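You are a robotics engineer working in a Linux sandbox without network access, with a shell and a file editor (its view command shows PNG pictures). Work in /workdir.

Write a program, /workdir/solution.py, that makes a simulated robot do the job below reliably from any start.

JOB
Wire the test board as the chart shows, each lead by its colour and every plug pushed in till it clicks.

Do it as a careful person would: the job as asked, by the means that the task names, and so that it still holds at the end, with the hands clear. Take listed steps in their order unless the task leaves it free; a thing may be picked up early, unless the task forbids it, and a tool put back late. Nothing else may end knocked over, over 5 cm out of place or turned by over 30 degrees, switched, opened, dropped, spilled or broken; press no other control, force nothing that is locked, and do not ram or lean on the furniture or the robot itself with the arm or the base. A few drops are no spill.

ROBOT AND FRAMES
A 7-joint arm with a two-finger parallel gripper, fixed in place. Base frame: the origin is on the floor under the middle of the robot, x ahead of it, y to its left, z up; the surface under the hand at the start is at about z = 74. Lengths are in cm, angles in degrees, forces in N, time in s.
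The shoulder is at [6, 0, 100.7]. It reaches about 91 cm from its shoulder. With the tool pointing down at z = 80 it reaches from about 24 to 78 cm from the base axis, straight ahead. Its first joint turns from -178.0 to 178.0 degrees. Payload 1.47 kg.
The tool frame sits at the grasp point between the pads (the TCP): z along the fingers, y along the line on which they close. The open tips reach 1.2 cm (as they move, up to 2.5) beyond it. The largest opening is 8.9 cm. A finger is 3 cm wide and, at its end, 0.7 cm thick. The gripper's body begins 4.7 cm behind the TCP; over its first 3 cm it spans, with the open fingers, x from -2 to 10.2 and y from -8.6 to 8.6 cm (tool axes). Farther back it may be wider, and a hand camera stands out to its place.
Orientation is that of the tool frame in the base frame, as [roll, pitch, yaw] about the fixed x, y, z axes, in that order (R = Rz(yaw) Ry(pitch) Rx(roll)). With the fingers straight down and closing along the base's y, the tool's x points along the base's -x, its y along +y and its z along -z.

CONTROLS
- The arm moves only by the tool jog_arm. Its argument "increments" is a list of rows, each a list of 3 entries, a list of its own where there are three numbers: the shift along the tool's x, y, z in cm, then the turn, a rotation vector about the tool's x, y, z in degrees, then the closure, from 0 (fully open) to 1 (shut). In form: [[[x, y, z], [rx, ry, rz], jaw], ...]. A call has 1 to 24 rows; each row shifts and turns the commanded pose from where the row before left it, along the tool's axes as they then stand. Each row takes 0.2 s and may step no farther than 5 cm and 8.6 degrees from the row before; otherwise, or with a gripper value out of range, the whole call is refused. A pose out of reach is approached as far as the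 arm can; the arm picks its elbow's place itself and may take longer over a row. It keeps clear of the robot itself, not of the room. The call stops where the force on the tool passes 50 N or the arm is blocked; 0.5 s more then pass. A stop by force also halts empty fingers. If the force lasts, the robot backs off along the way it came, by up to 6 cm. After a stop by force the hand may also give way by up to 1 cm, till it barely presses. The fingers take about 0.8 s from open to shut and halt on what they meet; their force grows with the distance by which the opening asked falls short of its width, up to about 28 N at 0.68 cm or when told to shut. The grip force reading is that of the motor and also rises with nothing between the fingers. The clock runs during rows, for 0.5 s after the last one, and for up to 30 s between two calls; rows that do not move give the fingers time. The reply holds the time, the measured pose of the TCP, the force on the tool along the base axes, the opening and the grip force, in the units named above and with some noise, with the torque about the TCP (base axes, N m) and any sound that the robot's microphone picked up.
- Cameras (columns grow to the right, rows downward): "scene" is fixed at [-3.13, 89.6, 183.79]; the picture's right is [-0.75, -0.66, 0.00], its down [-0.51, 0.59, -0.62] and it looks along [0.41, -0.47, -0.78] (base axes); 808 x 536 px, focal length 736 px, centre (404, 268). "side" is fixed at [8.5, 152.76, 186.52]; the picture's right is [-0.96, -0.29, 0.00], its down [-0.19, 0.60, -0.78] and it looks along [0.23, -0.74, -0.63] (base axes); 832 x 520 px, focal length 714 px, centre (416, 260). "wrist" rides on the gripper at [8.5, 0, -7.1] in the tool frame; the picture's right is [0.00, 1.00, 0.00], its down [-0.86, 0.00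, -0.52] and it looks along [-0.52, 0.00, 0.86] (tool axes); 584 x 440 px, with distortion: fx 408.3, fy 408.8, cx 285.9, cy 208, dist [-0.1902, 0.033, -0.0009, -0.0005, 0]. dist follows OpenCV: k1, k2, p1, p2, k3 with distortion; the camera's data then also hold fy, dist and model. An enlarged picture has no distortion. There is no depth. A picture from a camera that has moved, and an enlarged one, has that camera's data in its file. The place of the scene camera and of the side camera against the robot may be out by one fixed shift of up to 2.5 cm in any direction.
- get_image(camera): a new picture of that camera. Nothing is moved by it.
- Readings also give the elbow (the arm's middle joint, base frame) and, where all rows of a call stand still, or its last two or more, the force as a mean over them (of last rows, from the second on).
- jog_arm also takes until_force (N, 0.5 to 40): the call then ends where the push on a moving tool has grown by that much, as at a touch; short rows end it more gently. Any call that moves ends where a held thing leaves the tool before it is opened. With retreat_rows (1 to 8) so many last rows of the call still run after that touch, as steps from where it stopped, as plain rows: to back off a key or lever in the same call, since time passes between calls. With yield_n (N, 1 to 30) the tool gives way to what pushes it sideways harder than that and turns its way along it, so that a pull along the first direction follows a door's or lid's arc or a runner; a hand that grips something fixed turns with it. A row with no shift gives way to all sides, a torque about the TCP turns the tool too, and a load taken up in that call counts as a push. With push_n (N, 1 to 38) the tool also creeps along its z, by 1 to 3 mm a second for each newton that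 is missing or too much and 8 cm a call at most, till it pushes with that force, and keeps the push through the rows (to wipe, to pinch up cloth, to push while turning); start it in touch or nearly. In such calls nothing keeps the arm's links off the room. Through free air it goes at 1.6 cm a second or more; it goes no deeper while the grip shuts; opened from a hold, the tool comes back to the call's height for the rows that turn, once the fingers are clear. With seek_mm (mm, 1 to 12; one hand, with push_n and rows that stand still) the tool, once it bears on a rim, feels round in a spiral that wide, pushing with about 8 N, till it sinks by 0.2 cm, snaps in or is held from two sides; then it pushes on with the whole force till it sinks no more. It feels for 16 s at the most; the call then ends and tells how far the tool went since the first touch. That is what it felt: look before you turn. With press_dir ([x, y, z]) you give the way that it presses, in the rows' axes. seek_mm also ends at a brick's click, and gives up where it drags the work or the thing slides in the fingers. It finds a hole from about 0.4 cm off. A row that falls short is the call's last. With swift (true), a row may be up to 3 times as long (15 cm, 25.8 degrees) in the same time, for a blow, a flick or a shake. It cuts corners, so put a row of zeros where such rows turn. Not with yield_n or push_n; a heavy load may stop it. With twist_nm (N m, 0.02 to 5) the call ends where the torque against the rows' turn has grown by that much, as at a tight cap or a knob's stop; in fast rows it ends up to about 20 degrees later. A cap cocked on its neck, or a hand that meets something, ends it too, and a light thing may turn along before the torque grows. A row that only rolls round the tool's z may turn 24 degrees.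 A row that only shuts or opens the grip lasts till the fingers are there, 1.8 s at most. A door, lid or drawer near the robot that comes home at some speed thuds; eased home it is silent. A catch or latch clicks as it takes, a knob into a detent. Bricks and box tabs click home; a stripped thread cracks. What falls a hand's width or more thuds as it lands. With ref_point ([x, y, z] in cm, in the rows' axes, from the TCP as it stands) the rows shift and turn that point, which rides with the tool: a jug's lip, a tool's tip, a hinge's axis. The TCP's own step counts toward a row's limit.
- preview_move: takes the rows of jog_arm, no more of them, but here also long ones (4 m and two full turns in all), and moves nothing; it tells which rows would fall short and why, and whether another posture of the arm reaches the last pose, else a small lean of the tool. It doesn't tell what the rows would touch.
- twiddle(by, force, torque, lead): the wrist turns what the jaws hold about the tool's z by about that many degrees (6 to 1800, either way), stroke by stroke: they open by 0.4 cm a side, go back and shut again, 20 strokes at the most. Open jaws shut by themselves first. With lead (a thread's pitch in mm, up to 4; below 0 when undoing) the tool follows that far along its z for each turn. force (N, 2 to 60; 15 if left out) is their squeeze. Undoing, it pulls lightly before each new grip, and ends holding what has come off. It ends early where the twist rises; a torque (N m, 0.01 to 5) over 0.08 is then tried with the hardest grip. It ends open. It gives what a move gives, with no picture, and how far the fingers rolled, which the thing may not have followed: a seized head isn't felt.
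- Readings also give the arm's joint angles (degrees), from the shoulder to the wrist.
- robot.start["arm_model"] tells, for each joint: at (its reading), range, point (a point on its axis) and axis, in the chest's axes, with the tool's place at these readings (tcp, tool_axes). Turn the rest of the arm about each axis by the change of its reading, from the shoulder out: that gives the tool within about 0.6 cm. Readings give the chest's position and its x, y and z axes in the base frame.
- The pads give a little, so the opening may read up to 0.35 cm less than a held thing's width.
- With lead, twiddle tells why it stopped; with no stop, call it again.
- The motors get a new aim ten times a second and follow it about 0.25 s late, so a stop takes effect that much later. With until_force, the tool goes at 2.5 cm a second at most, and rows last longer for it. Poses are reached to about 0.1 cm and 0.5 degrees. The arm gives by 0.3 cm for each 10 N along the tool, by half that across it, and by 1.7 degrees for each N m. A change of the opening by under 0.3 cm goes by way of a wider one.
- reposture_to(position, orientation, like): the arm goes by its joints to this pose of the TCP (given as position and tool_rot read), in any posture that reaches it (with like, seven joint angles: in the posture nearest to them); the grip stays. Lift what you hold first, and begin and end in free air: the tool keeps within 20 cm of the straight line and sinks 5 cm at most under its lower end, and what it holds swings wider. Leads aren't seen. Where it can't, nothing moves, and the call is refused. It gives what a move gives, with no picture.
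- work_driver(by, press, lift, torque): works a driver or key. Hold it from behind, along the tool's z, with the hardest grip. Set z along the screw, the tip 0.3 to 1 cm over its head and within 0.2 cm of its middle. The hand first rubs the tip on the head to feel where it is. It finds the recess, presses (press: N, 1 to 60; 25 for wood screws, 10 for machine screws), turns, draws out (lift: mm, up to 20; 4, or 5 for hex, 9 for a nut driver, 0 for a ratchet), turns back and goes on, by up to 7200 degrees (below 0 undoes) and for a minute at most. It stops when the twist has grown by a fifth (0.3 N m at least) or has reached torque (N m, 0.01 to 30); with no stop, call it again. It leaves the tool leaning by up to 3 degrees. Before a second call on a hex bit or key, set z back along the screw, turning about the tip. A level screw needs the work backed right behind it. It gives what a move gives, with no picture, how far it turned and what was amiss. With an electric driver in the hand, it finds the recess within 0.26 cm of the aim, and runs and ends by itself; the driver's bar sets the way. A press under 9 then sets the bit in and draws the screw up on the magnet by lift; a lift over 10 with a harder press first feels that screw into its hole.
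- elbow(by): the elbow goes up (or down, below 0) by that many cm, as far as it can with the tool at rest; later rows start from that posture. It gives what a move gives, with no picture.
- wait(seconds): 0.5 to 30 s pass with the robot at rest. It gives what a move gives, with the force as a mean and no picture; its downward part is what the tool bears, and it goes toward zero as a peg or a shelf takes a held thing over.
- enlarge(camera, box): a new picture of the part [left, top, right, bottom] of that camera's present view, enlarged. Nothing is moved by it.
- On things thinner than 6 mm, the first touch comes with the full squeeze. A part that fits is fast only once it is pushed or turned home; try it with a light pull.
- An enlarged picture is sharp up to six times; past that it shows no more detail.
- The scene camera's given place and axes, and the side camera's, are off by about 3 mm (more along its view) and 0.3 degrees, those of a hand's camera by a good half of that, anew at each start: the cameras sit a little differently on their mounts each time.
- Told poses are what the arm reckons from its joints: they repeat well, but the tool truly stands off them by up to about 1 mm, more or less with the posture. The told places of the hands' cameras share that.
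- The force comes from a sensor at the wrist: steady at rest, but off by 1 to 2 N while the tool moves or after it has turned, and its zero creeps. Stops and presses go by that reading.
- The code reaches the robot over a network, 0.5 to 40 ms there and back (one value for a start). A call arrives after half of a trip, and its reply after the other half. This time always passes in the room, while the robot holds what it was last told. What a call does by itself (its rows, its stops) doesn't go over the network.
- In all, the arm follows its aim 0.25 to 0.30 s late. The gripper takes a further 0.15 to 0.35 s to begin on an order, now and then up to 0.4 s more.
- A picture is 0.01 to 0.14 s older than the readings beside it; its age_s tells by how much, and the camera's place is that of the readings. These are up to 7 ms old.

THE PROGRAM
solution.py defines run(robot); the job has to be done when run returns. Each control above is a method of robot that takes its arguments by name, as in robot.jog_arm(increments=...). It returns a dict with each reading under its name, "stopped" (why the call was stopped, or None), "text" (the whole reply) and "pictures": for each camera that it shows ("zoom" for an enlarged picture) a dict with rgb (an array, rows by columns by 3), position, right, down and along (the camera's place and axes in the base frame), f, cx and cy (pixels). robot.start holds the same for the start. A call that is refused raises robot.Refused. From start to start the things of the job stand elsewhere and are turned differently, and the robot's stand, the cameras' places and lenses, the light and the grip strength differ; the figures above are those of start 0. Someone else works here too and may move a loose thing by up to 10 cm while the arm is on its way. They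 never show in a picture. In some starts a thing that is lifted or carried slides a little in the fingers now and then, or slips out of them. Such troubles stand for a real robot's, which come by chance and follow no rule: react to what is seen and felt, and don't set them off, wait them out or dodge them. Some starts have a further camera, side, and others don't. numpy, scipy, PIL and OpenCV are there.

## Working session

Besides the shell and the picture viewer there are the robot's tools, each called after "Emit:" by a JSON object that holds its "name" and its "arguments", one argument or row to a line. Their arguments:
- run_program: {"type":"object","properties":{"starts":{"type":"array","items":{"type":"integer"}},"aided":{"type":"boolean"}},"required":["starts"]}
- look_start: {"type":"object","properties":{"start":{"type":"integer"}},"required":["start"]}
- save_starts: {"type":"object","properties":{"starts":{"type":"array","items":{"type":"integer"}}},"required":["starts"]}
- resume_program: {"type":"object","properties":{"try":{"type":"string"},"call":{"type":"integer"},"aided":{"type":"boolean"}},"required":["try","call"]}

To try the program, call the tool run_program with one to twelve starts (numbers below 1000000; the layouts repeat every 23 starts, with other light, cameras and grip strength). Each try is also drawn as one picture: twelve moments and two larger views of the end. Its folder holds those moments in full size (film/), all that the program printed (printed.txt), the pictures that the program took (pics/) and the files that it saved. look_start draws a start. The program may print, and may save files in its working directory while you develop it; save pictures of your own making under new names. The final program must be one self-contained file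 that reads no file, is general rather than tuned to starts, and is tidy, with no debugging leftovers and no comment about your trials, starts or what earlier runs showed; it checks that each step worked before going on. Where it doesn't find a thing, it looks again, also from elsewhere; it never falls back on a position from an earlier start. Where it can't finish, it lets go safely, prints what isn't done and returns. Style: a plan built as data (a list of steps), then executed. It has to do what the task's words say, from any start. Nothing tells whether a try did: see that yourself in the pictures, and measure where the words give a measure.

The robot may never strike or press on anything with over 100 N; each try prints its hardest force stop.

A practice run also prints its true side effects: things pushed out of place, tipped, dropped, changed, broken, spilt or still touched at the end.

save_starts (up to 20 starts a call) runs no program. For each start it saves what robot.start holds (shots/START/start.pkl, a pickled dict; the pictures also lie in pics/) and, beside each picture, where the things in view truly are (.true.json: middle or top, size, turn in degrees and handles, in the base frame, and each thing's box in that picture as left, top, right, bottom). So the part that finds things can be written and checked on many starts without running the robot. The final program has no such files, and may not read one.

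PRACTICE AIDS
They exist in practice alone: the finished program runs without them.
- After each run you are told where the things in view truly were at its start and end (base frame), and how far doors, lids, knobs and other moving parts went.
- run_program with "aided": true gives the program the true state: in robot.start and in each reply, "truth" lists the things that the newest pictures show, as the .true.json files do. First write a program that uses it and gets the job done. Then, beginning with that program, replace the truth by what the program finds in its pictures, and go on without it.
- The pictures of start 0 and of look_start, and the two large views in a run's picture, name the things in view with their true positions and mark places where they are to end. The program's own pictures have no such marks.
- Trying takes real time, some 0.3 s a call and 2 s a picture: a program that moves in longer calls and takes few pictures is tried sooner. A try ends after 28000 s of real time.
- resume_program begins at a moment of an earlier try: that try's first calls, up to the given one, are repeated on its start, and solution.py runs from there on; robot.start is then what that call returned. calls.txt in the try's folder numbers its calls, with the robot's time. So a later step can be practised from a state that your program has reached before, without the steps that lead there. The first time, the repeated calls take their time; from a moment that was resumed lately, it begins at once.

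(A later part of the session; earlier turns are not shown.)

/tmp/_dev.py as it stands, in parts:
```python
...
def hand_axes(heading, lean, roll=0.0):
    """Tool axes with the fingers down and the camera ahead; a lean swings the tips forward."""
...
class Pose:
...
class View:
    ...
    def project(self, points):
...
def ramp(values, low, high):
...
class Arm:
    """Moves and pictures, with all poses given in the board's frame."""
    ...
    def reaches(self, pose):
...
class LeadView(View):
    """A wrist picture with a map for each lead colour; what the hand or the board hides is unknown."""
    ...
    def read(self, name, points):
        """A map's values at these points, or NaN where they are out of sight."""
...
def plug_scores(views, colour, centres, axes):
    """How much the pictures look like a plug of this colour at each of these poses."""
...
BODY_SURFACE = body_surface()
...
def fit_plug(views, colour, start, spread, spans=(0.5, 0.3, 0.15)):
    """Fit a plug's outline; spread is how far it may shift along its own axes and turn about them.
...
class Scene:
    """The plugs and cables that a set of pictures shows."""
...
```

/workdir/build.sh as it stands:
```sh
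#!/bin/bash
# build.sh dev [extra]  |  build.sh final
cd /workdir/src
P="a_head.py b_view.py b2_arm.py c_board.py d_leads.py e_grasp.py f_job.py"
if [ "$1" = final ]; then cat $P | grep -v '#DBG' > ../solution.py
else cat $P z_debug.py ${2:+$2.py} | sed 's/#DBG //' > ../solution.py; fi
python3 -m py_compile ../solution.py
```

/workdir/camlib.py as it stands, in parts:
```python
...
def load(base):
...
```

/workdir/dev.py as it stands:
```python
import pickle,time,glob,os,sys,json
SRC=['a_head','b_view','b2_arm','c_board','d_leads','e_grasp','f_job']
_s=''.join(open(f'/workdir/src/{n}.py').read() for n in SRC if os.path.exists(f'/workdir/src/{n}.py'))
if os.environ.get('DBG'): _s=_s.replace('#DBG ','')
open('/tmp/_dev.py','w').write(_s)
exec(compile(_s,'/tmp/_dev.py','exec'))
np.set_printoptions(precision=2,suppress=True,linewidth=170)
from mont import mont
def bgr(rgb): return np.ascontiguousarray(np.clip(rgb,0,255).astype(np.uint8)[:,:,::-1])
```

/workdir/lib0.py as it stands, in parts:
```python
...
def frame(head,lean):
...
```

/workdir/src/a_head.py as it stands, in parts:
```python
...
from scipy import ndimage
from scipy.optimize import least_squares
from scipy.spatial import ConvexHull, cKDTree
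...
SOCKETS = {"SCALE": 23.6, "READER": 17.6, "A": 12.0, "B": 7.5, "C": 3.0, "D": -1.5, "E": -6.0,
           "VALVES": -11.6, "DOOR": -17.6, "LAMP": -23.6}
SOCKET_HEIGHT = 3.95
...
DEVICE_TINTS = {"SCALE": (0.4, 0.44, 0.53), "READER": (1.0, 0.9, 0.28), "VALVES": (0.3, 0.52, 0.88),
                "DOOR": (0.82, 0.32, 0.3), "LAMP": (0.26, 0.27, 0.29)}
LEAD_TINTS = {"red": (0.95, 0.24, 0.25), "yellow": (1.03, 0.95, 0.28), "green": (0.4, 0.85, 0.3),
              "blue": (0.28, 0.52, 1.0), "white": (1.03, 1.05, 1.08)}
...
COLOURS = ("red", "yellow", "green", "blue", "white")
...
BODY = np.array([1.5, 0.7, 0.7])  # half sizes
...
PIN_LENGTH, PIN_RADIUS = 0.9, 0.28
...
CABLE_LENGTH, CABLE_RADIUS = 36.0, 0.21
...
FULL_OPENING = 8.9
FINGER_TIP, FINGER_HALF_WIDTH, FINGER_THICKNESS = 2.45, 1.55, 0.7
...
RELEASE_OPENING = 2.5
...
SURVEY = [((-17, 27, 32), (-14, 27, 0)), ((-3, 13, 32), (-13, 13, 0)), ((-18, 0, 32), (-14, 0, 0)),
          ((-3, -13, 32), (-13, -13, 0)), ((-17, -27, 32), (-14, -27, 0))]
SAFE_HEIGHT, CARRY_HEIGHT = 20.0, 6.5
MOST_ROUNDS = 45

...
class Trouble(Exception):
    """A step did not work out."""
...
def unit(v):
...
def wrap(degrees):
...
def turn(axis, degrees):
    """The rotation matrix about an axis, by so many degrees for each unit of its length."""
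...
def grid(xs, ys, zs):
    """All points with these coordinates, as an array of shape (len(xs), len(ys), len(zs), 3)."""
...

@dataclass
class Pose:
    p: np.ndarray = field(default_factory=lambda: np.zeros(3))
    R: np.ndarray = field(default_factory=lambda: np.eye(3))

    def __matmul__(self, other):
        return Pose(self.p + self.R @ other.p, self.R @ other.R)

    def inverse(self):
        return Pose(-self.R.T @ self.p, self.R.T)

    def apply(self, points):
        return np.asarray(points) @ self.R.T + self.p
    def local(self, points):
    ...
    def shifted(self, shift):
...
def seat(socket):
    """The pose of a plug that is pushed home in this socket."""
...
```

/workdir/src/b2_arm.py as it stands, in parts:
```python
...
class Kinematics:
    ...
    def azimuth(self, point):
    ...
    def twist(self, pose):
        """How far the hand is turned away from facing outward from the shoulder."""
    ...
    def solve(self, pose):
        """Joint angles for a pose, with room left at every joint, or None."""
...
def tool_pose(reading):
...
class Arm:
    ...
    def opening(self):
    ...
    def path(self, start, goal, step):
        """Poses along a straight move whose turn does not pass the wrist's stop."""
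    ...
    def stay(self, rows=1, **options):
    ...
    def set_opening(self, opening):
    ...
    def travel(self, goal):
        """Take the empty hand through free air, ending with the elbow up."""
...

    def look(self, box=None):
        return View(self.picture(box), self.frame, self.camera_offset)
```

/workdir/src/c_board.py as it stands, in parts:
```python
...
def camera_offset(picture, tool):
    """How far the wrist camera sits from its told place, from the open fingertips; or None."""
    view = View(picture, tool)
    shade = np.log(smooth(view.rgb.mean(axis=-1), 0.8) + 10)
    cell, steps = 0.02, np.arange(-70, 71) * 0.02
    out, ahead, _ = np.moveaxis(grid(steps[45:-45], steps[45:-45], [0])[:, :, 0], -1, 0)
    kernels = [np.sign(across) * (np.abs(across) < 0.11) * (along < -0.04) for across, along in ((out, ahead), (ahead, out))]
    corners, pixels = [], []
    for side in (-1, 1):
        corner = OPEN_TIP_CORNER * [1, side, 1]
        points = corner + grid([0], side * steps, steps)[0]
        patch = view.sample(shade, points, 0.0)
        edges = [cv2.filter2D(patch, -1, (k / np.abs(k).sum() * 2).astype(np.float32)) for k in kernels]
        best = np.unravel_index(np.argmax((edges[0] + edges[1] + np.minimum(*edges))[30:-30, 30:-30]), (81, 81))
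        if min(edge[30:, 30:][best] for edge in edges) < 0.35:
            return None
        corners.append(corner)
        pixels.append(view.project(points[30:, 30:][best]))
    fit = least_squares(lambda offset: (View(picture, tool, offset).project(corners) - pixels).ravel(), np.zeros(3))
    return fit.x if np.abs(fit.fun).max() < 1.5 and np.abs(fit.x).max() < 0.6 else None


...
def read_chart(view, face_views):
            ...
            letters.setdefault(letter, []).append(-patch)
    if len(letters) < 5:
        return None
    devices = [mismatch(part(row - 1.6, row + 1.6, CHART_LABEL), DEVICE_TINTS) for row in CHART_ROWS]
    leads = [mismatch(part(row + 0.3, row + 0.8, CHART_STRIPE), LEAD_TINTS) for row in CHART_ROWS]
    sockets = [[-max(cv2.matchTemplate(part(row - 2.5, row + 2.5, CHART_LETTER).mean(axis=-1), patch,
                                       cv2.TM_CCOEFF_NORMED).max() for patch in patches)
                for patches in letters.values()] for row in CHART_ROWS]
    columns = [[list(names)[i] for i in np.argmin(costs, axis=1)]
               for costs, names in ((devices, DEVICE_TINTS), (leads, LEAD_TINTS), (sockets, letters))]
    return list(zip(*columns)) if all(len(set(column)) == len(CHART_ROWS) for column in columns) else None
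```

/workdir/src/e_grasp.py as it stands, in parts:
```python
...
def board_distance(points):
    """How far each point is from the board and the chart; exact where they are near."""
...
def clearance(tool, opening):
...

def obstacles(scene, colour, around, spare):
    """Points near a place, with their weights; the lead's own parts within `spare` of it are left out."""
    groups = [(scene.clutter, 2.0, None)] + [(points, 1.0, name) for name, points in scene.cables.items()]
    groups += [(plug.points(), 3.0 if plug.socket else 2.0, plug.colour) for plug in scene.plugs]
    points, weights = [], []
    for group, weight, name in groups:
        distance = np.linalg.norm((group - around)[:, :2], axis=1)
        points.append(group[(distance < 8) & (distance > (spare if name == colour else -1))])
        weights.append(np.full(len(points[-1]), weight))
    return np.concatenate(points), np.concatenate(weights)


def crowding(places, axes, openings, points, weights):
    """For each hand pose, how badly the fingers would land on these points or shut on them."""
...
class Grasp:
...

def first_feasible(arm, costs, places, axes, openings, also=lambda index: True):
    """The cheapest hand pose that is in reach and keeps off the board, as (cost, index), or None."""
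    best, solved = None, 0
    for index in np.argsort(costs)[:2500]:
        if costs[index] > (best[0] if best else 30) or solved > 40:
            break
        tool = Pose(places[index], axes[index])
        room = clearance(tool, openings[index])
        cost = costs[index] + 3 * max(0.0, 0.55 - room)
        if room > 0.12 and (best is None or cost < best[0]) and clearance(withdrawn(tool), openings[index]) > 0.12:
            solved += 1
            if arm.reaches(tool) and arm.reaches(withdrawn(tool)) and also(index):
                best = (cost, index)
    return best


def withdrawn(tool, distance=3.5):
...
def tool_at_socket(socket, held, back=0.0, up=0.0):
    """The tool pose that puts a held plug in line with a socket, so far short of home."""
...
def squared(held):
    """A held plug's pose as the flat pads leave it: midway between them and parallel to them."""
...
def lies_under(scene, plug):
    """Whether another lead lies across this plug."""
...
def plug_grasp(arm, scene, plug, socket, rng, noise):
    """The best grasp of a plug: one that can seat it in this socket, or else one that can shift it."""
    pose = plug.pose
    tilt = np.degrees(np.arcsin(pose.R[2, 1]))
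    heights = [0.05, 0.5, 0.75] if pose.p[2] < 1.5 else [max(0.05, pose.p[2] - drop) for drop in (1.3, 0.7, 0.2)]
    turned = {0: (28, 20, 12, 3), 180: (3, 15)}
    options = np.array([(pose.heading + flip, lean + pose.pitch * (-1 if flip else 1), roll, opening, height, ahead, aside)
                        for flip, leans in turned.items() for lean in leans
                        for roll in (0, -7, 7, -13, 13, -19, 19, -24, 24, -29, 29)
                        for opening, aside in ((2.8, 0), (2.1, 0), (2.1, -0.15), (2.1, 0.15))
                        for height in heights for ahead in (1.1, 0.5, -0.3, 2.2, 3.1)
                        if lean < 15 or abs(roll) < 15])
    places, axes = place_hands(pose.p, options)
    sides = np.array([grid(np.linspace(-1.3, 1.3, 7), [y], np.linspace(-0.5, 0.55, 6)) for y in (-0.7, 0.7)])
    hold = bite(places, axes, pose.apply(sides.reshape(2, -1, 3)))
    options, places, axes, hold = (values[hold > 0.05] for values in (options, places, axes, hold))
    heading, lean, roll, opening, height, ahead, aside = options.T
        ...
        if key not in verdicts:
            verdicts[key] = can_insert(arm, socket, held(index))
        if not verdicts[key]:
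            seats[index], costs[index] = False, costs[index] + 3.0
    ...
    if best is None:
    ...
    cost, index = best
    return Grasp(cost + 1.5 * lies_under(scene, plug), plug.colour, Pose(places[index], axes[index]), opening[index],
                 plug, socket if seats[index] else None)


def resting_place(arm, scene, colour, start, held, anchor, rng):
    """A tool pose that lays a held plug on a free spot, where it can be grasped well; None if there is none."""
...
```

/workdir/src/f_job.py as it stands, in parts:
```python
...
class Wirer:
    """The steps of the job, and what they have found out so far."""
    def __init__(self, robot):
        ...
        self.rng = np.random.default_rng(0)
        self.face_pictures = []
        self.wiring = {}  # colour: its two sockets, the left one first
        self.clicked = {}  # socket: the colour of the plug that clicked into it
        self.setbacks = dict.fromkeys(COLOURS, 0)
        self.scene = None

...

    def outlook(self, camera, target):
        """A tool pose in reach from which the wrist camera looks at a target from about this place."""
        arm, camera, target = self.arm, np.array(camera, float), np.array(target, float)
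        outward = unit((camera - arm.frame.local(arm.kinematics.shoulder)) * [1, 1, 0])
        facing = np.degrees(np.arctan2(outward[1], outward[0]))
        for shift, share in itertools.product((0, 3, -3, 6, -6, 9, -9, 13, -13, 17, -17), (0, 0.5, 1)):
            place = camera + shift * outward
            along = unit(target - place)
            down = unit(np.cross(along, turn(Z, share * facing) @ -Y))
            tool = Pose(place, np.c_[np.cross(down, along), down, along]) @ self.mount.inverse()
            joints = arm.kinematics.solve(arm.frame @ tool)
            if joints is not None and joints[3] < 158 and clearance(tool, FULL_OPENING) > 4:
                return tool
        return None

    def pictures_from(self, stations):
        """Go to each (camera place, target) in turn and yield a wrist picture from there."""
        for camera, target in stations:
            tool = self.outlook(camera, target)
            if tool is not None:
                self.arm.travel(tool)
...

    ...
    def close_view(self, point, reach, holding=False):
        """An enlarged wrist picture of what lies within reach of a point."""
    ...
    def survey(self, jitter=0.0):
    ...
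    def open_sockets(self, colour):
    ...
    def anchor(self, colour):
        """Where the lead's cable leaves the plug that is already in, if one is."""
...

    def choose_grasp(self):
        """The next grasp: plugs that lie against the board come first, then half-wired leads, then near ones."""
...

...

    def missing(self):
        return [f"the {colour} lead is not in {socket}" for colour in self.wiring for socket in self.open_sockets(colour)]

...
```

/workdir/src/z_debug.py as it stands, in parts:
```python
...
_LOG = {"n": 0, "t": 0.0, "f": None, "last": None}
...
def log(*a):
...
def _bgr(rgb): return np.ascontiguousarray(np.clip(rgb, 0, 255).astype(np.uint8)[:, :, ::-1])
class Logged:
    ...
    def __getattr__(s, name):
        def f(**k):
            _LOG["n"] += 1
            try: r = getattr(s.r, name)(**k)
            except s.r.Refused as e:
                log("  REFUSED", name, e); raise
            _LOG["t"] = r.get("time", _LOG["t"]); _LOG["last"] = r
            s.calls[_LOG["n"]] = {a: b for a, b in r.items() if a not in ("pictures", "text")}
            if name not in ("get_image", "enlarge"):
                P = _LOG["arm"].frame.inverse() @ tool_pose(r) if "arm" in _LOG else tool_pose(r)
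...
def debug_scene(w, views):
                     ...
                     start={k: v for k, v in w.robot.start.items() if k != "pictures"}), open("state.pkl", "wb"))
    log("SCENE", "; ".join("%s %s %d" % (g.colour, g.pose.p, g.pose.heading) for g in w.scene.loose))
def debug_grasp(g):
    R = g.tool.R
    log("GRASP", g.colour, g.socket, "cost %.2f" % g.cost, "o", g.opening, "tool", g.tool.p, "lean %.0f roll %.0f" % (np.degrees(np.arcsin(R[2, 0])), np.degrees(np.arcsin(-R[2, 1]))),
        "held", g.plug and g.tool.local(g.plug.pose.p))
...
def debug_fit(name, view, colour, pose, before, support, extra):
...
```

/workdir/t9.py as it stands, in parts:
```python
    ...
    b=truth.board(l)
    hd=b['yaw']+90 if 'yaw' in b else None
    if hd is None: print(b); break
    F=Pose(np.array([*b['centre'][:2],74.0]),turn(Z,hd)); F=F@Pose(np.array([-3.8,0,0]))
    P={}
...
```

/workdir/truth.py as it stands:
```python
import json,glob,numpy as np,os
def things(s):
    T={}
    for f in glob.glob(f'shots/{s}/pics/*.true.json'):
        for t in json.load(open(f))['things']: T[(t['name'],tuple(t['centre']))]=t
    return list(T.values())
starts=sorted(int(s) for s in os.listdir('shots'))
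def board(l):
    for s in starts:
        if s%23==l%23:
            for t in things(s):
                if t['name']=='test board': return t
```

```bash
cd /workdir; sed -i "s/    hd=b\['yaw'\]/    if b is None: print(l,'none'); continue\n    hd=b['yaw']/; s/-3.8,0,0/-3.6,0,0/" t9.py; python3 t9.py | tail -6; cat > t10.py <<'E'
from dev import *
L=pickle.load(open('layouts.pkl','rb'))
class R: pass
held=Pose(np.array([.38,0,2.46]),hand_axes(0,20).T)
for l in (0,1,2,9,15,21,22):
    if l not in L: continue
    r=R(); r.start=pickle.load(open(f'shots/{l}/start.pkl','rb')); a=Arm(r); a.frame=Pose(*L[l][:2])
    print(l)
    for lean in (20,45,65,85):
        print('  lean',lean,[''.join('x' if a.reaches(Pose(np.array([-11,y,z]),hand_axes(0,lean))) else '.' for y in range(-35,41,5)) for z in (15,30,40,48)])
E
python3 t10.py
```

```text
17 sh [-59.6 -18.3] b:(-5.0,16) (-6.2,-25)  g:(-8.3,16) (-15.7,-24)  r:(-13.2,14) (-10.3,-27)  w:(-21.8,31) (-14.7,-9)  y:(-19.1,9) (-19.9,-32)  
18 none
19 none
20 sh [-59.6  18.2] b:(-3.3,15) (-6.7,-26)  g:(-8.1,27) (-2.3,-14)  r:(-10.5,13) (-15.0,-28)  w:(-17.3,27) (-17.5,-14)  y:(-19.3,16) (-18.6,-25)  
21 sh [-51.3 -17.9] b:(-5.2,11) (-5.6,-30)  g:(-6.3,25) (-7.5,-16)  r:(-11.9,10) (-9.0,-31)  w:(-17.8,16) (-15.2,-25)  y:(-22.1,14) (-21.3,-27)  
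22 sh [-54.9 -11.6] b:(-3.6,15) (-3.9,-26)  g:(-11.2,26) (-9.0,-15)  r:(-12.2,16) (-13.4,-25)  w:(-17.5,30) (-16.9,-11)  y:(-19.7,10) (-19.9,-31)  
0
  lean 20 ['xxxxxxxxxxxxx...', 'xxxxxxxxxxxx....', 'xxxxxxxxxxx.....', 'xxxxxxxxxx......']
  lean 45 ['xxxxxxxxxxxxxx..', 'xxxxxxxxxxxxxx..', 'xxxxxxxxxxxxx...', 'xxxxxxxxxxxx....']
  lean 65 ['xx.xxxxxxxxxxxx.', '...xxxxxxxxxxxx.', '...xxxxxxxxxxx..', 'xxxxxxxxxxxxx...']
  lean 85 ['....xxxxxxxxxxx.', 'xxxxxxxxxxxxxxx.', 'xx.xxxxxxxxxxxx.', '...xxxxxxxxxxx..']
1
  lean 20 ['xxxxxxxxxxxxxxxx', 'xxxxxxxxxxxxxxxx', 'xxxxxxxxxxxxxxxx', '..xxxxxxxxxxxxx.']
  lean 45 ['xxxxxxxxxxxxxxxx', 'xxxxxxxxxxxxxxxx', 'xxxxxxxxxxxxxxxx', 'xxxxxxxxxxxxxxxx']
  lean 65 ['xxxxxxxxxxxxxxxx', 'xxxxxxxxxxxxxxxx', 'xxxxxxxx.xxxxxxx', 'xxxxxxxxxxxxxxxx']
  lean 85 ['xxxxx.......xxxx', 'xxxxxxxxxxxxxxxx', 'xxxxxxxxxxxxxxxx', 'xxxxxxxxx.xxxxxx']
2
  lean 20 ['xxxxxxxxxxxxxxxx', 'xxxxxxxxxxxxxxx.', 'xxxxxxxxxxxxxx..', 'xxxxxxxxxxxx....']
  lean 45 ['xx..xxxxxxxxxxxx', 'xxxxxxxxxxxxxxxx', 'xxxxxxxxxxxxxxx.', 'xxxxxxxxxxxxxx..']
  lean 65 ['x...xxxxxxxxxxxx', 'x....xxxxxxxxxxx', 'x....xxxxxxxxxxx', 'x....xxxxxxxxxx.']
  lean 85 ['......xxxxxxxxxx', 'x....xxxxxxxxxxx', 'x....xxxxxxxxxxx', '.....xxxxxxxxxxx']
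9
  lean 20 ['xxxxxxxxxxxxxxxx', 'xxxxxxxxxxxxxxxx', 'xxxxxxxxxxxxxxxx', 'xxxxxxxxxxxxxxx.']
  lean 45 ['xxxxxxx.xxxxxxxx', 'xxxxxxxxxxxxxxxx', 'xxxxxxxxxxxxxxxx', 'xxxxxxxxxxxxxxxx']
  lean 65 ['xxxx.xx.xxxxxxxx', 'xxxx....xxxxxxxx', 'xxxx....xxxxxxxx', 'xxxxx...xxxxxxxx']
  lean 85 ['xxx.......xxxxxx', 'xxxx....xxxxxxxx', 'xxxx....xxxxxxxx', 'xxxx.....xxxxxxx']
15
  lean 20 ['xxxxxxxxxxxx....', 'xxxxxxxxxxx.....', 'xxxxxxxxxx......', 'xxxxxxxxx.......']
  lean 45 ['.xxxxxxxxxxxx...', 'xxxxxxxxxxxx....', 'xxxxxxxxxxx.....', 'xxxxxxxxxxx.....']
  lean 65 ['xxxxxxxxxxxxx...', '.xxxxxxxxxxxx...', '.xxxxxxxxxxx....', '..xxxxxxxxxx....']
  lean 85 ['..xxxxxxxxxxx...', '.xxxxxxxxxxxx...', '.xxxxxxxxxxxx...', '..xxxxxxxxxx....']
21
  lean 20 ['xxxxxxxxxxxxxxxx', 'xxxxxxxxxxxxxxxx', 'xxxxxxxxxxxxxxx.', 'xxxxxxxxxxxxx...']
  lean 45 ['xx.xxxxxxxxxxxxx', 'xxxxxxxxxxxxxxxx', 'xxxxxxxxxxxxxxxx', 'xxxxxxxxxxxxxxx.']
  lean 65 ['xx.xx.xxxxxxxxxx', 'xx....xxxxxxxxxx', 'xx....xxxxxxxxxx', 'xxx..xxxxxxxxxxx']
  lean 85 ['.......xxxxxxxxx', 'xx....xxxxxxxxxx', 'xx....xxxxxxxxxx', 'x.....xxxxxxxxxx']
22
  lean 20 ['xxxxxxxxxxxxxxxx', 'xxxxxxxxxxxxxxxx', 'xxxxxxxxxxxxxxx.', 'xxxxxxxxxxxxxx..']
  lean 45 ['xxxxxxxxxxxxxxxx', 'xxxxxxxxxxxxxxxx', 'xxxxxxxxxxxxxxxx', 'xxxxxxxxxxxxxxxx']
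  lean 65 ['xxxxxx.xxxxxxxxx', 'xxxx...xxxxxxxxx', 'xxx....xxxxxxxxx', 'xxxxxxxxxxxxxxxx']
  lean 85 ['xx.......xxxxxxx', 'xxxxxxxxxxxxxxxx', 'xxx.xx.xxxxxxxxx', 'xxx....xxxxxxxxx']
```

```bash
cd /workdir; cp -r src src_v1; python3 - <<'E'
import re
p='src/e_grasp.py'; s=open(p).read()
i=s.index('@dataclass\nclass Grasp'); j=s.index('def first_feasible')
s=s[:i]+'''@dataclass
class Move:
    """A way to handle a plug: with no opening the shut fingers rake it out from the board."""
    cost: float
    plug: Plug
    tool: Pose
    opening: float = 0.0
    socket: str = None  # None if the hold only serves to shift the plug
    landing: np.ndarray = None  # where the other end is to be laid first, if it has to be


'''+s[j:]
s=s.replace('def first_feasible(arm, costs, places, axes, openings, also=lambda index: True):','def first_feasible(arm, costs, places, axes, openings):')
s=s.replace(' and arm.reaches(withdrawn(tool)) and also(index):',' and arm.reaches(withdrawn(tool)):')
s=s.replace('''    return Grasp(cost + 1.5 * lies_under(scene, plug), plug.colour, Pose(places[index], axes[index]), opening[index],
                 plug, socket if seats[index] else None)
''','''    return Move(cost + 1.5 * lies_under(scene, plug), plug, Pose(places[index], axes[index]), opening[index],
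                socket if seats[index] else None)


def rake_stroke(arm, scene, plug, rng, noise):
    """The best place for the shut fingers between the board and a plug's lead, or None."""
    centre, cable = plug.pose.p, scene.cables[plug.colour]
    own = np.r_[plug.points(), cable[np.linalg.norm(cable - centre, axis=1) < 10]]
    others = np.concatenate([other.points() for other in scene.plugs if other is not plug] + [scene.clutter])
    spots = grid(np.arange(-7.0, -1.0, 0.2), centre[1] + np.arange(-8, 8.1, 0.8), [0.0]).reshape(-1, 3)

    def swept(points, half_width):
        offsets = points[None] - spots[:, None]
        return (np.abs(offsets[..., 1]) < half_width) & (offsets[..., 0] < 0) & (points[:, 0] > RAKE_END - 1.5)

    caught = swept(own, 1.0) & (own[:, 2] < 2.0)
    lever = np.where(caught, np.linalg.norm(own - centre, axis=1), np.inf).min(axis=1)
    gap = spots[:, 0] - np.where(caught, own[:, 0], -np.inf).max(axis=1)
    spot_costs = 2.5 + 0.2 * lever + 0.5 * np.abs(gap - 1.0) + 1.0 * swept(others, 2.0).any(axis=1)
    places, axes, costs = [], [], []
    for side, roll in itertools.product((1, -1), (15, 25, 35, 43)):
        hand = hand_axes(90 * side, 0, -roll * side)
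        corner = hand @ [0, -side * FINGER_THICKNESS, FINGER_TIP]
        places.append(spots[spot_costs < 8] + RAKE_HEIGHT * Z - corner)
        axes.append(np.tile(hand, (len(places[-1]), 1, 1)))
        costs.append(spot_costs[spot_costs < 8] + 0.015 * roll)
    places, axes, costs = map(np.concatenate, (places, axes, costs))
    shut = np.zeros(len(costs))
    costs += crowding(places, axes, shut, *obstacles(scene, None, centre, 0.0, 11.0)) + noise * rng.random(len(costs))
    best = first_feasible(arm, costs, places, axes, shut)
    return best and Move(best[0], plug, Pose(places[best[1]], axes[best[1]]))
''')
s=s.replace('def obstacles(scene, colour, around, spare):','def obstacles(scene, colour, around, spare, reach=8.0):').replace('(distance < 8) &','(distance < reach) &')
s=s.replace("for roll in (0, -7, 7, -13, 13, -19, 19, -24, 24, -29, 29)","for roll in (0, -7, 7, -13, 13, -19, 19)")
i=s.index('def resting_place')
s=s[:i]+'''def bother(scene, colour, lying):
    """How much the other leads would be in the way of a plug that is laid down so."""
    points, weights = obstacles(scene, colour, lying.p, 9.0)
    x, y, z = lying.local(points).T
    gap = np.maximum(np.abs(x + 0.3) - 2.4, np.abs(y) - 0.7)
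    return (weights * (ramp(gap, 0.7, 0.1) + ramp(gap, 2.2, 1.2) * np.where(z > -0.1, 1.0, 0.3))).max(initial=0)


def resting_place(arm, scene, colour, held, side, anchor, rng):
    """A tool pose that lays the held plug on a free spot with its cable well stretched, or None.

    side is +1 if the plug is the lead's left end; anchor is where the other end is fast, if it is."""
    here = (arm.pose @ held).p
    found = []
    for spot in grid(np.arange(-18, -7.4, 0.75), np.arange(-34, 36.1, 1.0), [BODY[2]]).reshape(-1, 3):
        way = np.linalg.norm((spot - here)[:2])
        if anchor is None:
            facing, fits = side, -4 < side * (spot[1] - here[1]) < 9
        else:
            facing = np.sign(spot[1] - anchor[1])
            fits = abs(spot[1] - anchor[1]) > STRETCH - 4 and np.linalg.norm(spot - anchor) < CABLE_LENGTH - 3
        for heading in (90, 65, 40) if fits else ():
            lying = Pose(spot, turn(Z, facing * heading))
            found.append((bother(scene, colour, lying) + 0.06 * way + 0.01 * abs(heading - 75) + 0.4 * rng.random()
                          + 0.5 * max(0.0, spot[0] + 8.5), lying))
    for _, lying in sorted(found, key=lambda item: item[0])[:80]:
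        tool, regrasp = lying @ held.inverse(), Pose(lying.p + 3 * Z, hand_axes(lying.heading, 12))
        if clearance(tool, RELEASE_OPENING) > 0.5 and arm.reaches(tool) and arm.reaches(regrasp):
            return tool
    return None


def landing_place(arm, scene, colour, sockets, rng):
    """Where to hold one end of a dangling lead so that the other comes down on a free spot.

    Returns the socket for the held end and that place, or None."""
    found = []
    for (socket, side), stretch, x in itertools.product(zip(sockets, (-1, 1)), (28, 31, 34), (-7.5, -10, -12.5)):
        top = np.array([x, SOCKETS[socket] + side * stretch, DANGLE_HEIGHT])
        tail = Pose(np.array([x - 6.0, top[1], BODY[2]]), turn(Z, 90 * side))
        if abs(top[1]) < 35:
            found.append((bother(scene, colour, tail) + 0.1 * abs(x + 8.5) + 0.5 * rng.random(), socket, top))
    for _, socket, top in sorted(found, key=lambda item: item[0]):
        if arm.reaches(Pose(top + 3 * Z, hand_axes(0, 20))):
            return socket, top
    return None
'''
open(p,'w').write(s)

p='src/a_head.py'; s=open(p).read()
s=s.replace('''SAFE_HEIGHT, CARRY_HEIGHT = 20.0, 6.5
''','''SAFE_HEIGHT, CARRY_HEIGHT, DANGLE_HEIGHT = 20.0, 6.5, 46.0
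RAKE_HEIGHT, RAKE_END = 0.15, -8.0
STRETCH = 25.0  # a free end nearer than this to the seated one is pushed off by the stiff cable
''')
s=s.replace("from scipy.optimize import least_squares","from scipy.optimize import least_squares, linear_sum_assignment")
open(p,'w').write(s)

p='src/c_board.py'; s=open(p).read()
s=s.replace("    cell, steps = 0.02, np.arange(-70, 71) * 0.02\n","    steps = np.arange(-70, 71) * 0.02\n")
i=s.index("    columns = [[list(names)")
s=s[:i]+'''    columns = []
    for costs, names in ((devices, DEVICE_TINTS), (leads, LEAD_TINTS), (sockets, letters)):
        _, order = linear_sum_assignment(costs)
        if np.sum(order != np.argmin(costs, axis=1)) > 1:
            return None
        columns.append([list(names)[i] for i in order])
    return list(zip(*columns))
'''
open(p,'w').write(s)

p='src/b2_arm.py'; s=open(p).read()
s=s[:s.index("\n    def look(self")]
open(p,'w').write(s)

p='src/f_job.py'; s=open(p).read()
i=s.index("    def outlook"); j=s.index("    def pictures_from")
s=s[:i]+'''    def outlook(self, camera, target):
        """A tool pose in reach from which the wrist camera looks at a target from about this place."""
        arm, camera, target = self.arm, np.array(camera, float), np.array(target, float)
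        outward = unit((camera - arm.frame.local(arm.kinematics.shoulder)) * [1, 1, 0])
        facing = np.degrees(np.arctan2(outward[1], outward[0]))
        choices = itertools.product((0, 3, -3, 6, -6, 10, -10, -14), (0, 5, 10), (0, facing / 2, facing, 60, -60, 100, -100))
        for shift, rise, spin in sorted(choices, key=lambda c: abs(c[0]) + 1.2 * c[1] + abs(c[2]) / 10):
            place = camera + shift * outward + rise * Z
            along = unit(target - place)
            down = unit(np.cross(along, turn(Z, spin) @ -Y))
            tool = Pose(place, np.c_[np.cross(down, along), down, along]) @ self.mount.inverse()
            joints = arm.kinematics.solve(arm.frame @ tool)
            if joints is not None and joints[3] < 158 and clearance(tool, FULL_OPENING) > 4:
                return tool
        return None

'''+s[j:]
s=s.replace("            tool = self.outlook(camera, target)\n","            tool = self.outlook(tuple(camera), target)\n")
s=s.replace("        self.face_pictures = []\n","        self.outlook = functools.lru_cache(maxsize=None)(self.outlook)\n        self.face_pictures = []\n")
i=s.index("    def choose_grasp"); j=s.index("    def missing")
s=s[:i]+'''    def errands(self, colour):
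        """For each plug of a lead that could be taken next: (handicap, plug, its socket).

        The socket is None where the whole lead has to be drawn out and laid anew. Plugs that lie
        against the board come first, then half-wired leads, then those nearest to the board."""
        sockets, setbacks = self.open_sockets(colour), self.setbacks[colour]
        plugs = [plug for plug in self.scene.plugs if plug.colour == colour]
        for plug in plugs if sockets else ():
            mate = next((other for other in plugs if other is not plug), None)
            free = [socket for socket in sockets if not (mate and mate.socket == socket)]
            handicap = setbacks - 0.1 * max(other.pose.p[0] for other in plugs if other.socket is None or other is plug)
            handicap -= 6.0 * (plug.socket is None and board_distance(plug.pose.p[None])[0] < 6.3)
            if self.clicked.get(plug.socket) == colour:
                if mate or self.unseen[colour] > 1:
                    yield 7.0 + 0.3 * setbacks, plug, None
            elif plug.socket in free or len(free) == 1:
                yield handicap - 2.0, plug, plug.socket if plug.socket in free else free[0]
            elif mate is None:
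                yield handicap + 4.0, plug, None
            else:
                side = self.side_of(plug)
                socket = free[0 if side > 0 else 1]
                stretch = side * (SOCKETS[socket] - mate.pose.p[1])
                if stretch > STRETCH - 1:
                    yield handicap + 0.1 * max(0.0, STRETCH + 8 - stretch), plug, socket
                else:
                    yield handicap + 4.0, plug, None

    def side_of(self, plug):
        """+1 for a lead's left end, -1 for its right end."""
        mates = [other for other in self.scene.plugs if other.colour == plug.colour and other is not plug]
        return 1 if (plug.pose.p[1] > mates[0].pose.p[1] if mates else plug.pose.R[1, 0] > 0) else -1

    def moves_for(self, plug, socket):
        """The ways in which the hand could deal with a plug."""
        arm, scene, colour = self.arm, self.scene, plug.colour
        noise = min(0.5 * self.setbacks[colour], 1.5)
        socket, landing = (socket, None) if socket else (
            landing_place(arm, scene, colour, self.wiring[colour], self.rng) or (self.wiring[colour][0], None))
        grasp = plug_grasp(arm, scene, plug, socket, self.rng, noise)
        if grasp:
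            grasp.landing = landing
            yield grasp
        if plug.socket is None and plug.pose.p[0] > RAKE_END + 2 and not (grasp and grasp.cost < 2.5):
            stroke = rake_stroke(arm, scene, plug, self.rng, noise)
            if stroke:
                yield stroke

    def choose_move(self):
        errands = [errand for colour in self.wiring for errand in self.errands(colour)]
        best = (np.inf, None)
        for handicap, plug, socket in sorted(errands, key=lambda errand: errand[0]):
            for move in self.moves_for(plug, socket) if handicap < best[0] else ():
                #DBG log("option", plug.colour, plug.pose.p, round(plug.pose.heading), "%.2f + %.2f" % (handicap, move.cost), move.opening, move.socket, move.landing)
                if handicap + move.cost < best[0]:
                    best = (handicap + move.cost, move)
        return best[1]

    # ---- handling a plug

    def free_move(self, *goals, **options):
        stopped = self.arm.move(*goals, **options)
        if stopped:
            raise Trouble(f"a move was stopped: {stopped}")

    def reach_for(self, move):
        """Bring the fingers down beside a plug, after a close look at it; returns the plug's pose."""
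        arm, plug, near = self.arm, move.plug, withdrawn(move.tool)
        for height in (SAFE_HEIGHT, 15.0, 11.0):
            above = Pose(np.r_[near.p[:2], max(height, near.p[2])], near.R)
            if arm.reaches(above) and clearance(above, move.opening) > 0.5:
                break
        arm.travel(above)
        arm.jaw = 1 - move.opening / FULL_OPENING
        self.free_move(near.shifted(1.5 * Z), step=3.0)
        self.free_move(near, step=0.6)
        pose, tool = plug.pose, move.tool
        if move.opening:
            view = self.close_view(plug.pose.p, 5.0)
            pose, _ = fit_plug([view], plug.colour, plug.pose, (0.5, 0.5, 0.05, 1, 1, 10))
            score = plug_scores([view], plug.colour, pose.p[None], pose.R[None])[0]
            #DBG debug_fit("near", view, plug.colour, pose, plug.pose, _, score)
            if score < 0.6 or np.linalg.norm(pose.p - plug.pose.p) > 0.8:
                raise Trouble(f"the {plug.colour} plug is not where it was seen")
            swing = turn(Z, wrap(pose.heading - plug.pose.heading))
            refined = Pose(np.r_[pose.p[:2], plug.pose.p[2]] + swing @ (tool.p - plug.pose.p), swing @ tool.R)
            tool = refined if clearance(refined, move.opening) > 0.05 else tool
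        self.free_move(withdrawn(tool, 2.0), step=1.0)
        arm.move(tool, step=0.25, until_force=3.0)
        if np.linalg.norm(arm.pose.p - tool.p) > 0.45:
            raise Trouble(f"the fingers met something beside the {plug.colour} plug")
        return pose

    def rake(self, move):
        """Sweep a plug out from the board with the shut fingers."""
        arm = self.arm
        self.reach_for(move)
        tips = move.tool.apply([0, 0, FINGER_TIP])
        arm.move(move.tool.shifted(min(RAKE_END - tips[0], -2.5) * X), step=0.4, until_force=8.0)
        self.free_move(withdrawn(arm.pose.shifted(0.3 * X), 3.0), step=1.0)

    def take(self, move):
        """Shut the fingers on a plug; returns its pose in the tool frame."""
        arm, pose = self.arm, self.reach_for(move)
        arm.set_opening(0)
        if not 1.2 < arm.opening < 1.95:
            raise Trouble(f"the fingers shut to {arm.opening} cm on the {move.plug.colour} plug")
        return arm.pose.inverse() @ pose

    def carry(self, *goals):
        """Move a held plug gently; its lead must not catch on anything."""
        stopped = self.arm.move(*goals, step=0.5, until_force=7.0)
        if self.arm.opening < 1.0:
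            raise Trouble("the plug slipped out")
        if stopped:
            raise Trouble(f"carrying was cut short: {stopped}")

    def route(self, goal):
        """Waypoints to a tool pose, bowed away from the board as far as the hand needs."""
        poses = self.arm.path(self.arm.pose, goal, 2.0)
        shares = np.arange(1, len(poses) + 1) / len(poses)
        for bow in np.arange(0, 12, 1.5):
            bowed = [pose.shifted(-bow * np.sqrt(np.sin(np.pi * share) + 1e-9) * X) for pose, share in zip(poses, shares)]
            if all(clearance(pose, 1.5) > 1.0 for pose in bowed[:-1]):
                break
        return bowed

    def lift(self, plug, height):
        """Raise a plug, drawing it back along its cable and away from the board or out of its socket."""
        here = self.arm.pose
        back = -unit(plug.pose.R[:, 0] * [1, 1, 0])
        back[0] = min(back[0], 0.0) if plug.pose.p[0] > -10 else back[0]
        out = -X * np.clip(plug.pose.p[0] + 8, 0, 3)
        rise = max(height - plug.pose.p[2], 1.0) * Z
        if plug.socket:
            self.clicked.pop(plug.socket, None)
            self.arm.move(here.shifted(-2.5 * X), step=0.3, until_force=25.0)
            self.arm.sounds.clear()
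            self.carry(here.shifted(-4 * X + rise))
        elif lies_under(self.scene, plug):
            self.carry(here.shifted(3.5 * back + 0.3 * Z), here.shifted(4 * back + out + rise))
        else:
            self.carry(here.shifted(0.3 * out + 0.8 * Z), here.shifted(2.0 * back + out + rise))

    def lay_out(self, socket, held, top):
        """Lift the held end till the lead dangles, and pay the lead out along the table toward a socket."""
        here = (self.arm.pose @ held).p
        stations = [(min(here[0], -9.0), here[1], here[2] + 6), (top[0], (here[1] + top[1]) / 2, top[2] - 4), top,
                    (top[0], SOCKETS[socket], CARRY_HEIGHT + 1)]
        for station in stations:
            self.carry(*self.route(Pose(np.array(station)) @ held.inverse()))

    def let_go(self):
        arm = self.arm
        arm.set_opening(max(RELEASE_OPENING, arm.opening + 0.5))
        arm.move(withdrawn(arm.pose), step=1.2)

    def lay_down(self, colour, held, side):
        """Lay the held plug on a free spot."""
        arm = self.arm
        tool = resting_place(arm, self.scene, colour, held, side, self.anchor(colour), self.rng)
        if tool is None:
            raise Trouble(f"there is no free spot for the {colour} plug")
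        self.carry(*self.route(Pose(np.r_[tool.p[:2], arm.pose.p[2]], tool.R)))
        arm.move(tool.shifted(0.1 * Z), step=0.3, until_force=3.0)
        self.let_go()

    def push_home(self, socket, held):
        """Bring the held plug to its socket and push; tells whether it clicked."""
        arm = self.arm
        self.carry(*self.route(tool_at_socket(socket, held, 3.5, CARRY_HEIGHT - SOCKET_HEIGHT)))
        for up, spiral in ((0.0, 5.0), (0.4, 8.0)):
            self.carry(tool_at_socket(socket, held, 3.0, 0.3))
            #DBG debug_hand(self, held)
            self.carry(tool_at_socket(socket, held, PIN_LENGTH + 0.8, up))
            heard = len(arm.sounds)
            arm.move(tool_at_socket(socket, held, 0.1, up), step=0.2, until_force=4.0)
            #DBG log("touch", (arm.pose @ held).apply([2.4, 0, 0]) - seat(socket).apply([2.4, 0, 0]))
            arm.stay(3, push_n=30.0, seek_mm=spiral, press_dir=(arm.pose.R.T @ X).tolist())
            #DBG log("pushed", (arm.pose @ held).apply([2.4, 0, 0]) - seat(socket).apply([2.4, 0, 0]), arm.sounds)
            if arm.sounds[heard:] and arm.sounds[-1].endswith("snap"):
                return True
            arm.move(arm.pose.shifted(-1.5 * X), step=0.3)
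        return False

    def handle(self, move):
        """Take a plug and seat it, or shift it to where it can be taken better."""
        plug, socket, side = move.plug, move.socket, self.side_of(move.plug)
        self.setbacks[plug.colour] += 0.5
        if not move.opening:
            self.rake(move)
            return
        held = self.take(move)
        #DBG debug_hand(self, held)
        if socket and self.arm.opening < 1.5:
            held = squared(held)
            self.lift(plug, CARRY_HEIGHT)
            if move.landing is not None:
                self.lay_out(socket, held, move.landing)
                side = np.sign(SOCKETS[socket] - move.landing[1])
            if self.push_home(socket, held):
                self.clicked[socket], self.setbacks[plug.colour] = plug.colour, 0
                self.let_go()
                return
        else:
            self.lift(plug, 3.0)
        self.lay_down(plug.colour, held, side)

    def recover(self):
        """Set down whatever the fingers hold, and let go."""
        arm = self.arm
        here = arm.pose
        if arm.jaw == 1.0 and arm.opening > 0.2 and here.p[2] > 3.5:
            out = Pose(np.array([min(here.p[0], -9.0), here.p[1], here.p[2]]), here.R)
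            arm.move(out, step=0.5, until_force=6.0)
            arm.move(Pose(np.r_[arm.pose.p[:2], 2.5], here.R), step=0.4, until_force=3.0)
        if arm.opening > 0.2:
            self.let_go()

    def take_stock(self):
        """Look at the table anew, and strike off the plugs that have come out again."""
        self.survey(jitter=3.0 if any(self.unseen.values()) else 0.0)
        popped = "pop" in " ".join(self.arm.sounds)
        self.arm.sounds.clear()
        seen = {plug.socket: plug.colour for plug in self.scene.seated}
        empty = [socket for socket, colour in self.clicked.items() if seen.get(socket) != colour]
        for colour in COLOURS:
            found = sum(plug.colour == colour for plug in self.scene.plugs)
            self.unseen[colour] = self.unseen[colour] + 1 if found < 2 else 0
        for socket in empty or (list(self.clicked) if popped else []):
            if popped or self.unseen[self.clicked[socket]] not in (1, 2):
                del self.clicked[socket]
        #DBG log("seen", len(seen), "clicked", len(self.clicked), "empty", empty, "popped", popped, "unseen", {c: n for c, n in self.unseen.items() if n})
        return not empty

    def wire(self):
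        """Seat one plug after another, looking at the table anew each time, till all are seen to be in."""
        for _ in range(MOST_ROUNDS):
            if self.take_stock() and not self.missing():
                return
            move = self.choose_move()
            if move is None:
                continue
            #DBG debug_grasp(move)
            try:
                self.handle(move)
            except Trouble as trouble:
                print(f"Starting over with the {move.plug.colour} lead: {trouble}")
                #DBG log("TROUBLE", trouble)
                self.setbacks[move.plug.colour] += 0.5
                self.recover()
        raise Trouble("too many rounds")

'''+s[j:]
s=s.replace("        self.setbacks = dict.fromkeys(COLOURS, 0)\n","        self.setbacks = dict.fromkeys(COLOURS, 0.0)\n        self.unseen = dict.fromkeys(COLOURS, 0)  # for how many surveys a lead has lacked a plug\n")
open(p,'w').write(s)

p='src/z_debug.py'; s=open(p).read()
s=s.replace('''log("GRASP", g.colour, g.socket,''','''log("MOVE", g.plug.colour, g.plug.pose.p, g.socket, g.landing,''')
s=s.replace('''        def f(**k):
''','''        def f(**k):
            if _LOG["t"] > 1250 and not _LOG.get("over"): _LOG["over"] = 1; raise SystemExit("dev time cap")
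''')
s=s.replace('''_LOG["last"] = r
''','''_LOG["last"] = r
            if r.get("truth"): _LOG["truth"] = r["truth"]
''')
s+='''def true_plugs(w):
    T = _LOG.get("truth") or []
    if isinstance(T, dict): T = T.get("things", [])
    return [(t["name"][:-5], w.arm.frame.local(t["centre"]), t) for t in T if t["name"].endswith("plug")]
def debug_hand(w, held):
    a = w.arm; expected = a.pose @ held
    view = w.close_view(expected.p, 3.4, holding=True)
    T = sorted(true_plugs(w), key=lambda t: np.linalg.norm(t[1] - expected.p))
    if T: log("TRUE in hand", T[0][0], expected.local(T[0][1]), T[0][2].get("tilt"), T[0][2].get("size"), "o", a.opening)
    im = _bgr(view.rgb)
    cv2.polylines(im, [cv2.convexHull(np.round(view.project(expected.apply(BODY_SURFACE)) * 8).astype(np.int32))], True, (255, 0, 255), 1, cv2.LINE_AA, 3)
    cv2.putText(im, "%d hand" % _LOG["n"], (5, 25), 0, .8, (255, 255, 255), 2)
    cv2.imwrite("fit_%03d_hand.jpg" % _LOG["n"], im)
    pickle.dump(dict(tool=(a.pose.p, a.pose.R), held=(held.p, held.R), frame=(a.frame.p, a.frame.R), off=a.camera_offset, true=T[:1], o=a.opening), open("hand_%03d.pkl" % _LOG["n"], "wb"))
'''
s=s.replace('''    log("SCENE", ''','''    sc = {k: max(plug_scores(views, c, seat(k).p[None], seat(k).R[None])[0] for c in COLOURS) for k in SOCKETS}
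    log("seat scores min in %.2f max out %.2f" % (min([v for k, v in sc.items() if k in w.clicked] + [9]), max([v for k, v in sc.items() if k not in w.clicked] + [-9])))
    log("SCENE", ''')
s=s.replace('''"%s %s %d" % (g.colour, g.pose.p, g.pose.heading)''','''"%s %.1f %.1f %.1f %d" % (g.colour[0], *g.pose.p, g.pose.heading)''')
open(p,'w').write(s)
E
./build.sh dev; cat > t8.py <<'E'
from dev import *
class R: pass
for s in sys.argv[1:]:
    L=pickle.load(open(f'runs/011_start{s}/log.pkl','rb')); p,Rm,off=pickle.load(open(f'runs/011_start{s}/fit.pkl','rb')); F=Pose(p,Rm)
    V=[LeadView(q,F,off,F.inverse()@tool_pose(r),r['opening']) for n,q,r in L['pics'] if n=='survey']
    r=R(); r.start=pickle.load(open(f'shots/{s}/start.pkl','rb')); w=Wirer(r); w.arm.frame=F; S=w.scene=Scene(V)
    w.wiring=dict(red=['SCALE','C'],blue=['READER','B'],yellow=['A','VALVES'],green=['E','DOOR'],white=['D','LAMP'])
    t=time.time()
    print(s,[None if (o:=w.outlook(*st)) is None else (o@w.mount).p.round().astype(int).tolist()+[round(w.arm.kinematics.twist(o)+w.arm.kinematics.azimuth(o.p))] for st in SURVEY+[((-14,0,48),(11,0,17)),((-7,0,42),(-4,0,0)),((-22,12,27),(-5,12,0)),((-22,-12,27),(-5,-12,0))]],round(time.time()-t,1))
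    for c in w.wiring:
      for h,g,so in w.errands(c):
        t=time.time(); M=list(w.moves_for(g,so))
        print('  ',g.colour,g.pose.p,round(g.pose.heading),'h%.1f'%h,so,[('%.2f'%G.cost,G.socket,float(G.opening),'l%.0f r%.0f'%(np.degrees(np.arcsin(G.tool.R[2,0])),np.degrees(np.arcsin(-G.tool.R[2,1]))),G.landing if G.opening else G.tool.apply([0,0,2.45])) for G in M],'%.1fs'%(time.time()-t))
E
python3 t8.py 2 9 15
```

```text
2 [[-17, 27, 32, 0], [-8, 9, 32, -1], [-16, 2, 32, 0], [-6, -14, 37, 0], [-17, -27, 32, -300], [-14, 0, 48, 0], [-7, 0, 42, 0], [-22, 12, 27, 0], [-19, -11, 27, -53]] 0.9
   red [-6.04  9.02  0.7 ] 95 h-5.9 SCALE [('4.53', 'SCALE', 2.1, 'l12 r-7', None)] 0.6s
   red [ -0.51 -31.39   0.7 ] -91 h-1.9 None [('3.11', None, 2.8, 'l15 r-0', array([-12.5,  -4.4,  46. ]))] 0.6s
   blue [-2.65 16.66  0.7 ] 91 h-5.7 READER [('5.62', None, 0.0, 'l0 r-35', array([-1.43,  8.66,  0.55]))] 2.0s
   blue [ -2.72 -24.43   0.7 ] -87 h-1.7 None [('6.80', None, 2.1, 'l15 r-7', array([-12.5, -13.4,  46. ])), ('4.39', None, 0.0, 'l0 r35', array([ -1.63, -19.63,   0.55]))] 1.6s
   yellow [-17.28   7.79   0.69] 107 h0.9 A [('0.04', 'A', 2.8, 'l20 r0', None)] 0.2s
   yellow [ -9.02 -31.72   0.7 ] -99 h4.9 None [('0.03', 'VALVES', 2.8, 'l20 r0', array([-7.5, 16.4, 46. ]))] 0.2s
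   green [-4.74 17.03  0.7 ] 67 h-1.5 None [('4.36', 'DOOR', 2.1, 'l20 r-7', array([-10. ,  16.4,  46. ])), ('4.54', None, 0.0, 'l0 r-15', array([-3.92, 13.03,  0.33]))] 1.5s
   green [-16.55 -22.28   0.7 ] -106 h0.5 DOOR [('0.03', 'DOOR', 2.8, 'l20 r0', None)] 0.2s
   white [-9.07 28.52  0.69] 90 h4.9 None [('0.03', 'D', 2.8, 'l20 r0', array([-10. , -32.5,  46. ]))] 0.2s
   white [ -8.54 -12.29   0.7 ] -94 h0.9 LAMP [('0.61', 'LAMP', 2.1, 'l20 r0', None)] 0.2s
9 [[-17, 27, 32, 0], [-9, 11, 32, -1], [-18, 0, 32, 300], [-6, -13, 32, 0], [-14, -29, 32, 0], [-11, 1, 53, 0], [-7, 0, 42, 0], [-22, 12, 27, 309], [-16, -13, 27, -304]] 2.9
   red [-10.02 -22.12   0.69] -91 h4.1 None [('0.03', 'C', 2.8, 'l20 r0', array([-7.5, 34. , 46. ]))] 0.2s
   red [-1.33 17.52  0.7 ] 64 h-5.9 SCALE [('4.92', None, 0.0, 'l0 r-35', array([-1.43, 11.92,  0.55]))] 2.0s
   blue [-3.34 21.04  0.69] 90 h-5.7 READER [('6.70', None, 2.1, 'l3 r19', None), ('5.99', None, 0.0, 'l0 r-35', array([-1.43, 23.44,  0.55]))] 1.2s
   blue [ -2.52 -19.94   0.7 ] -88 h-1.7 None [('8.10', None, 0.0, 'l0 r43', array([ -2.09, -16.74,   0.63]))] 1.9s
   yellow [-12.75  16.23   0.7 ] 73 h1.3 A [('2.38', 'A', 2.1, 'l20 r0', None)] 0.2s
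   yellow [-20.77 -22.64   0.7 ] -77 h1.8 VALVES [('0.03', 'VALVES', 2.8, 'l20 r0', None)] 0.2s
   green [-10.59  24.03   0.7 ] 83 h4.2 None [('0.03', 'E', 2.8, 'l20 r0', array([ -7.5, -34. ,  46. ]))] 0.2s
   green [ -1.51 -14.76   0.71] -67 h-5.8 DOOR [('4.78', None, 0.0, 'l0 r35', array([-1.43, -9.16,  0.55]))] 1.9s
   white [-15.09  -7.89   0.69] -86 h1.5 LAMP [('0.03', 'LAMP', 2.8, 'l20 r-0', None)] 0.2s
   white [-19.13  33.02   0.7 ] 101 h5.5 None [('0.03', 'D', 2.8, 'l20 r0', array([ -7.5, -29.5,  46. ]))] 0.2s
15 [[-18, 24, 32, 1], [-7, 8, 32, -2], [-18, 0, 32, 0], [-8, -17, 32, -1], [-17, -27, 32, -60], [-14, 0, 48, 0], [-7, 0, 42, 0], [-22, 12, 27, 0], [-22, -12, 27, 0]] 0.6
   red [-3.37 13.01  1.02] 60 h-5.7 SCALE [('8.48', None, 2.1, 'l24 r-7', None), ('4.09', None, 0.0, 'l0 r-25', array([-2.77,  9.01,  0.45]))] 2.8s
   red [ -9.48 -25.43   0.7 ] -74 h4.3 None [('3.03', None, 2.8, 'l20 r0', array([-7.5, -4.4, 46. ]))] 0.7s
   blue [ -4.73 -23.25   0.7 ] -89 h-1.5 None [('4.91', None, 2.1, 'l3 r13', array([ -7.5, -13.4,  46. ])), ('4.56', None, 0.0, 'l0 r-25', array([ -2.57, -20.05,   0.45]))] 0.8s
   blue [-4.65 17.7   0.7 ] 89 h-5.5 READER [('5.13', None, 2.1, 'l3 r-13', None), ('3.68', None, 0.0, 'l0 r-35', array([-1.63, 17.7 ,  0.55]))] 0.8s
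   yellow [-15.5  -26.01   0.7 ] -87 h2.2 VALVES [('0.04', 'VALVES', 2.8, 'l20 r-0', None)] 0.2s
   yellow [-19.07  14.81   0.7 ] 98 h1.5 A [('0.98', 'A', 2.8, 'l28 r0', None)] 0.2s
   green [ -6.66 -18.22   0.7 ] -80 h0.7 DOOR [('1.00', 'DOOR', 2.1, 'l28 r0', None)] 0.2s
   green [-11.86  22.59   0.7 ] 94 h4.7 None [('0.03', 'E', 2.8, 'l20 r0', array([-10., -34.,  46.]))] 0.2s
   white [-16.28 -16.6    1.08] -88 h1.6 LAMP [('0.20', 'LAMP', 2.8, 'l21 r0', None)] 0.2s
   white [-18.56  24.2    0.7 ] 94 h5.6 None [('0.03', 'D', 2.8, 'l20 r-0', array([-12.5, -32.5,  46. ]))] 0.4s
```

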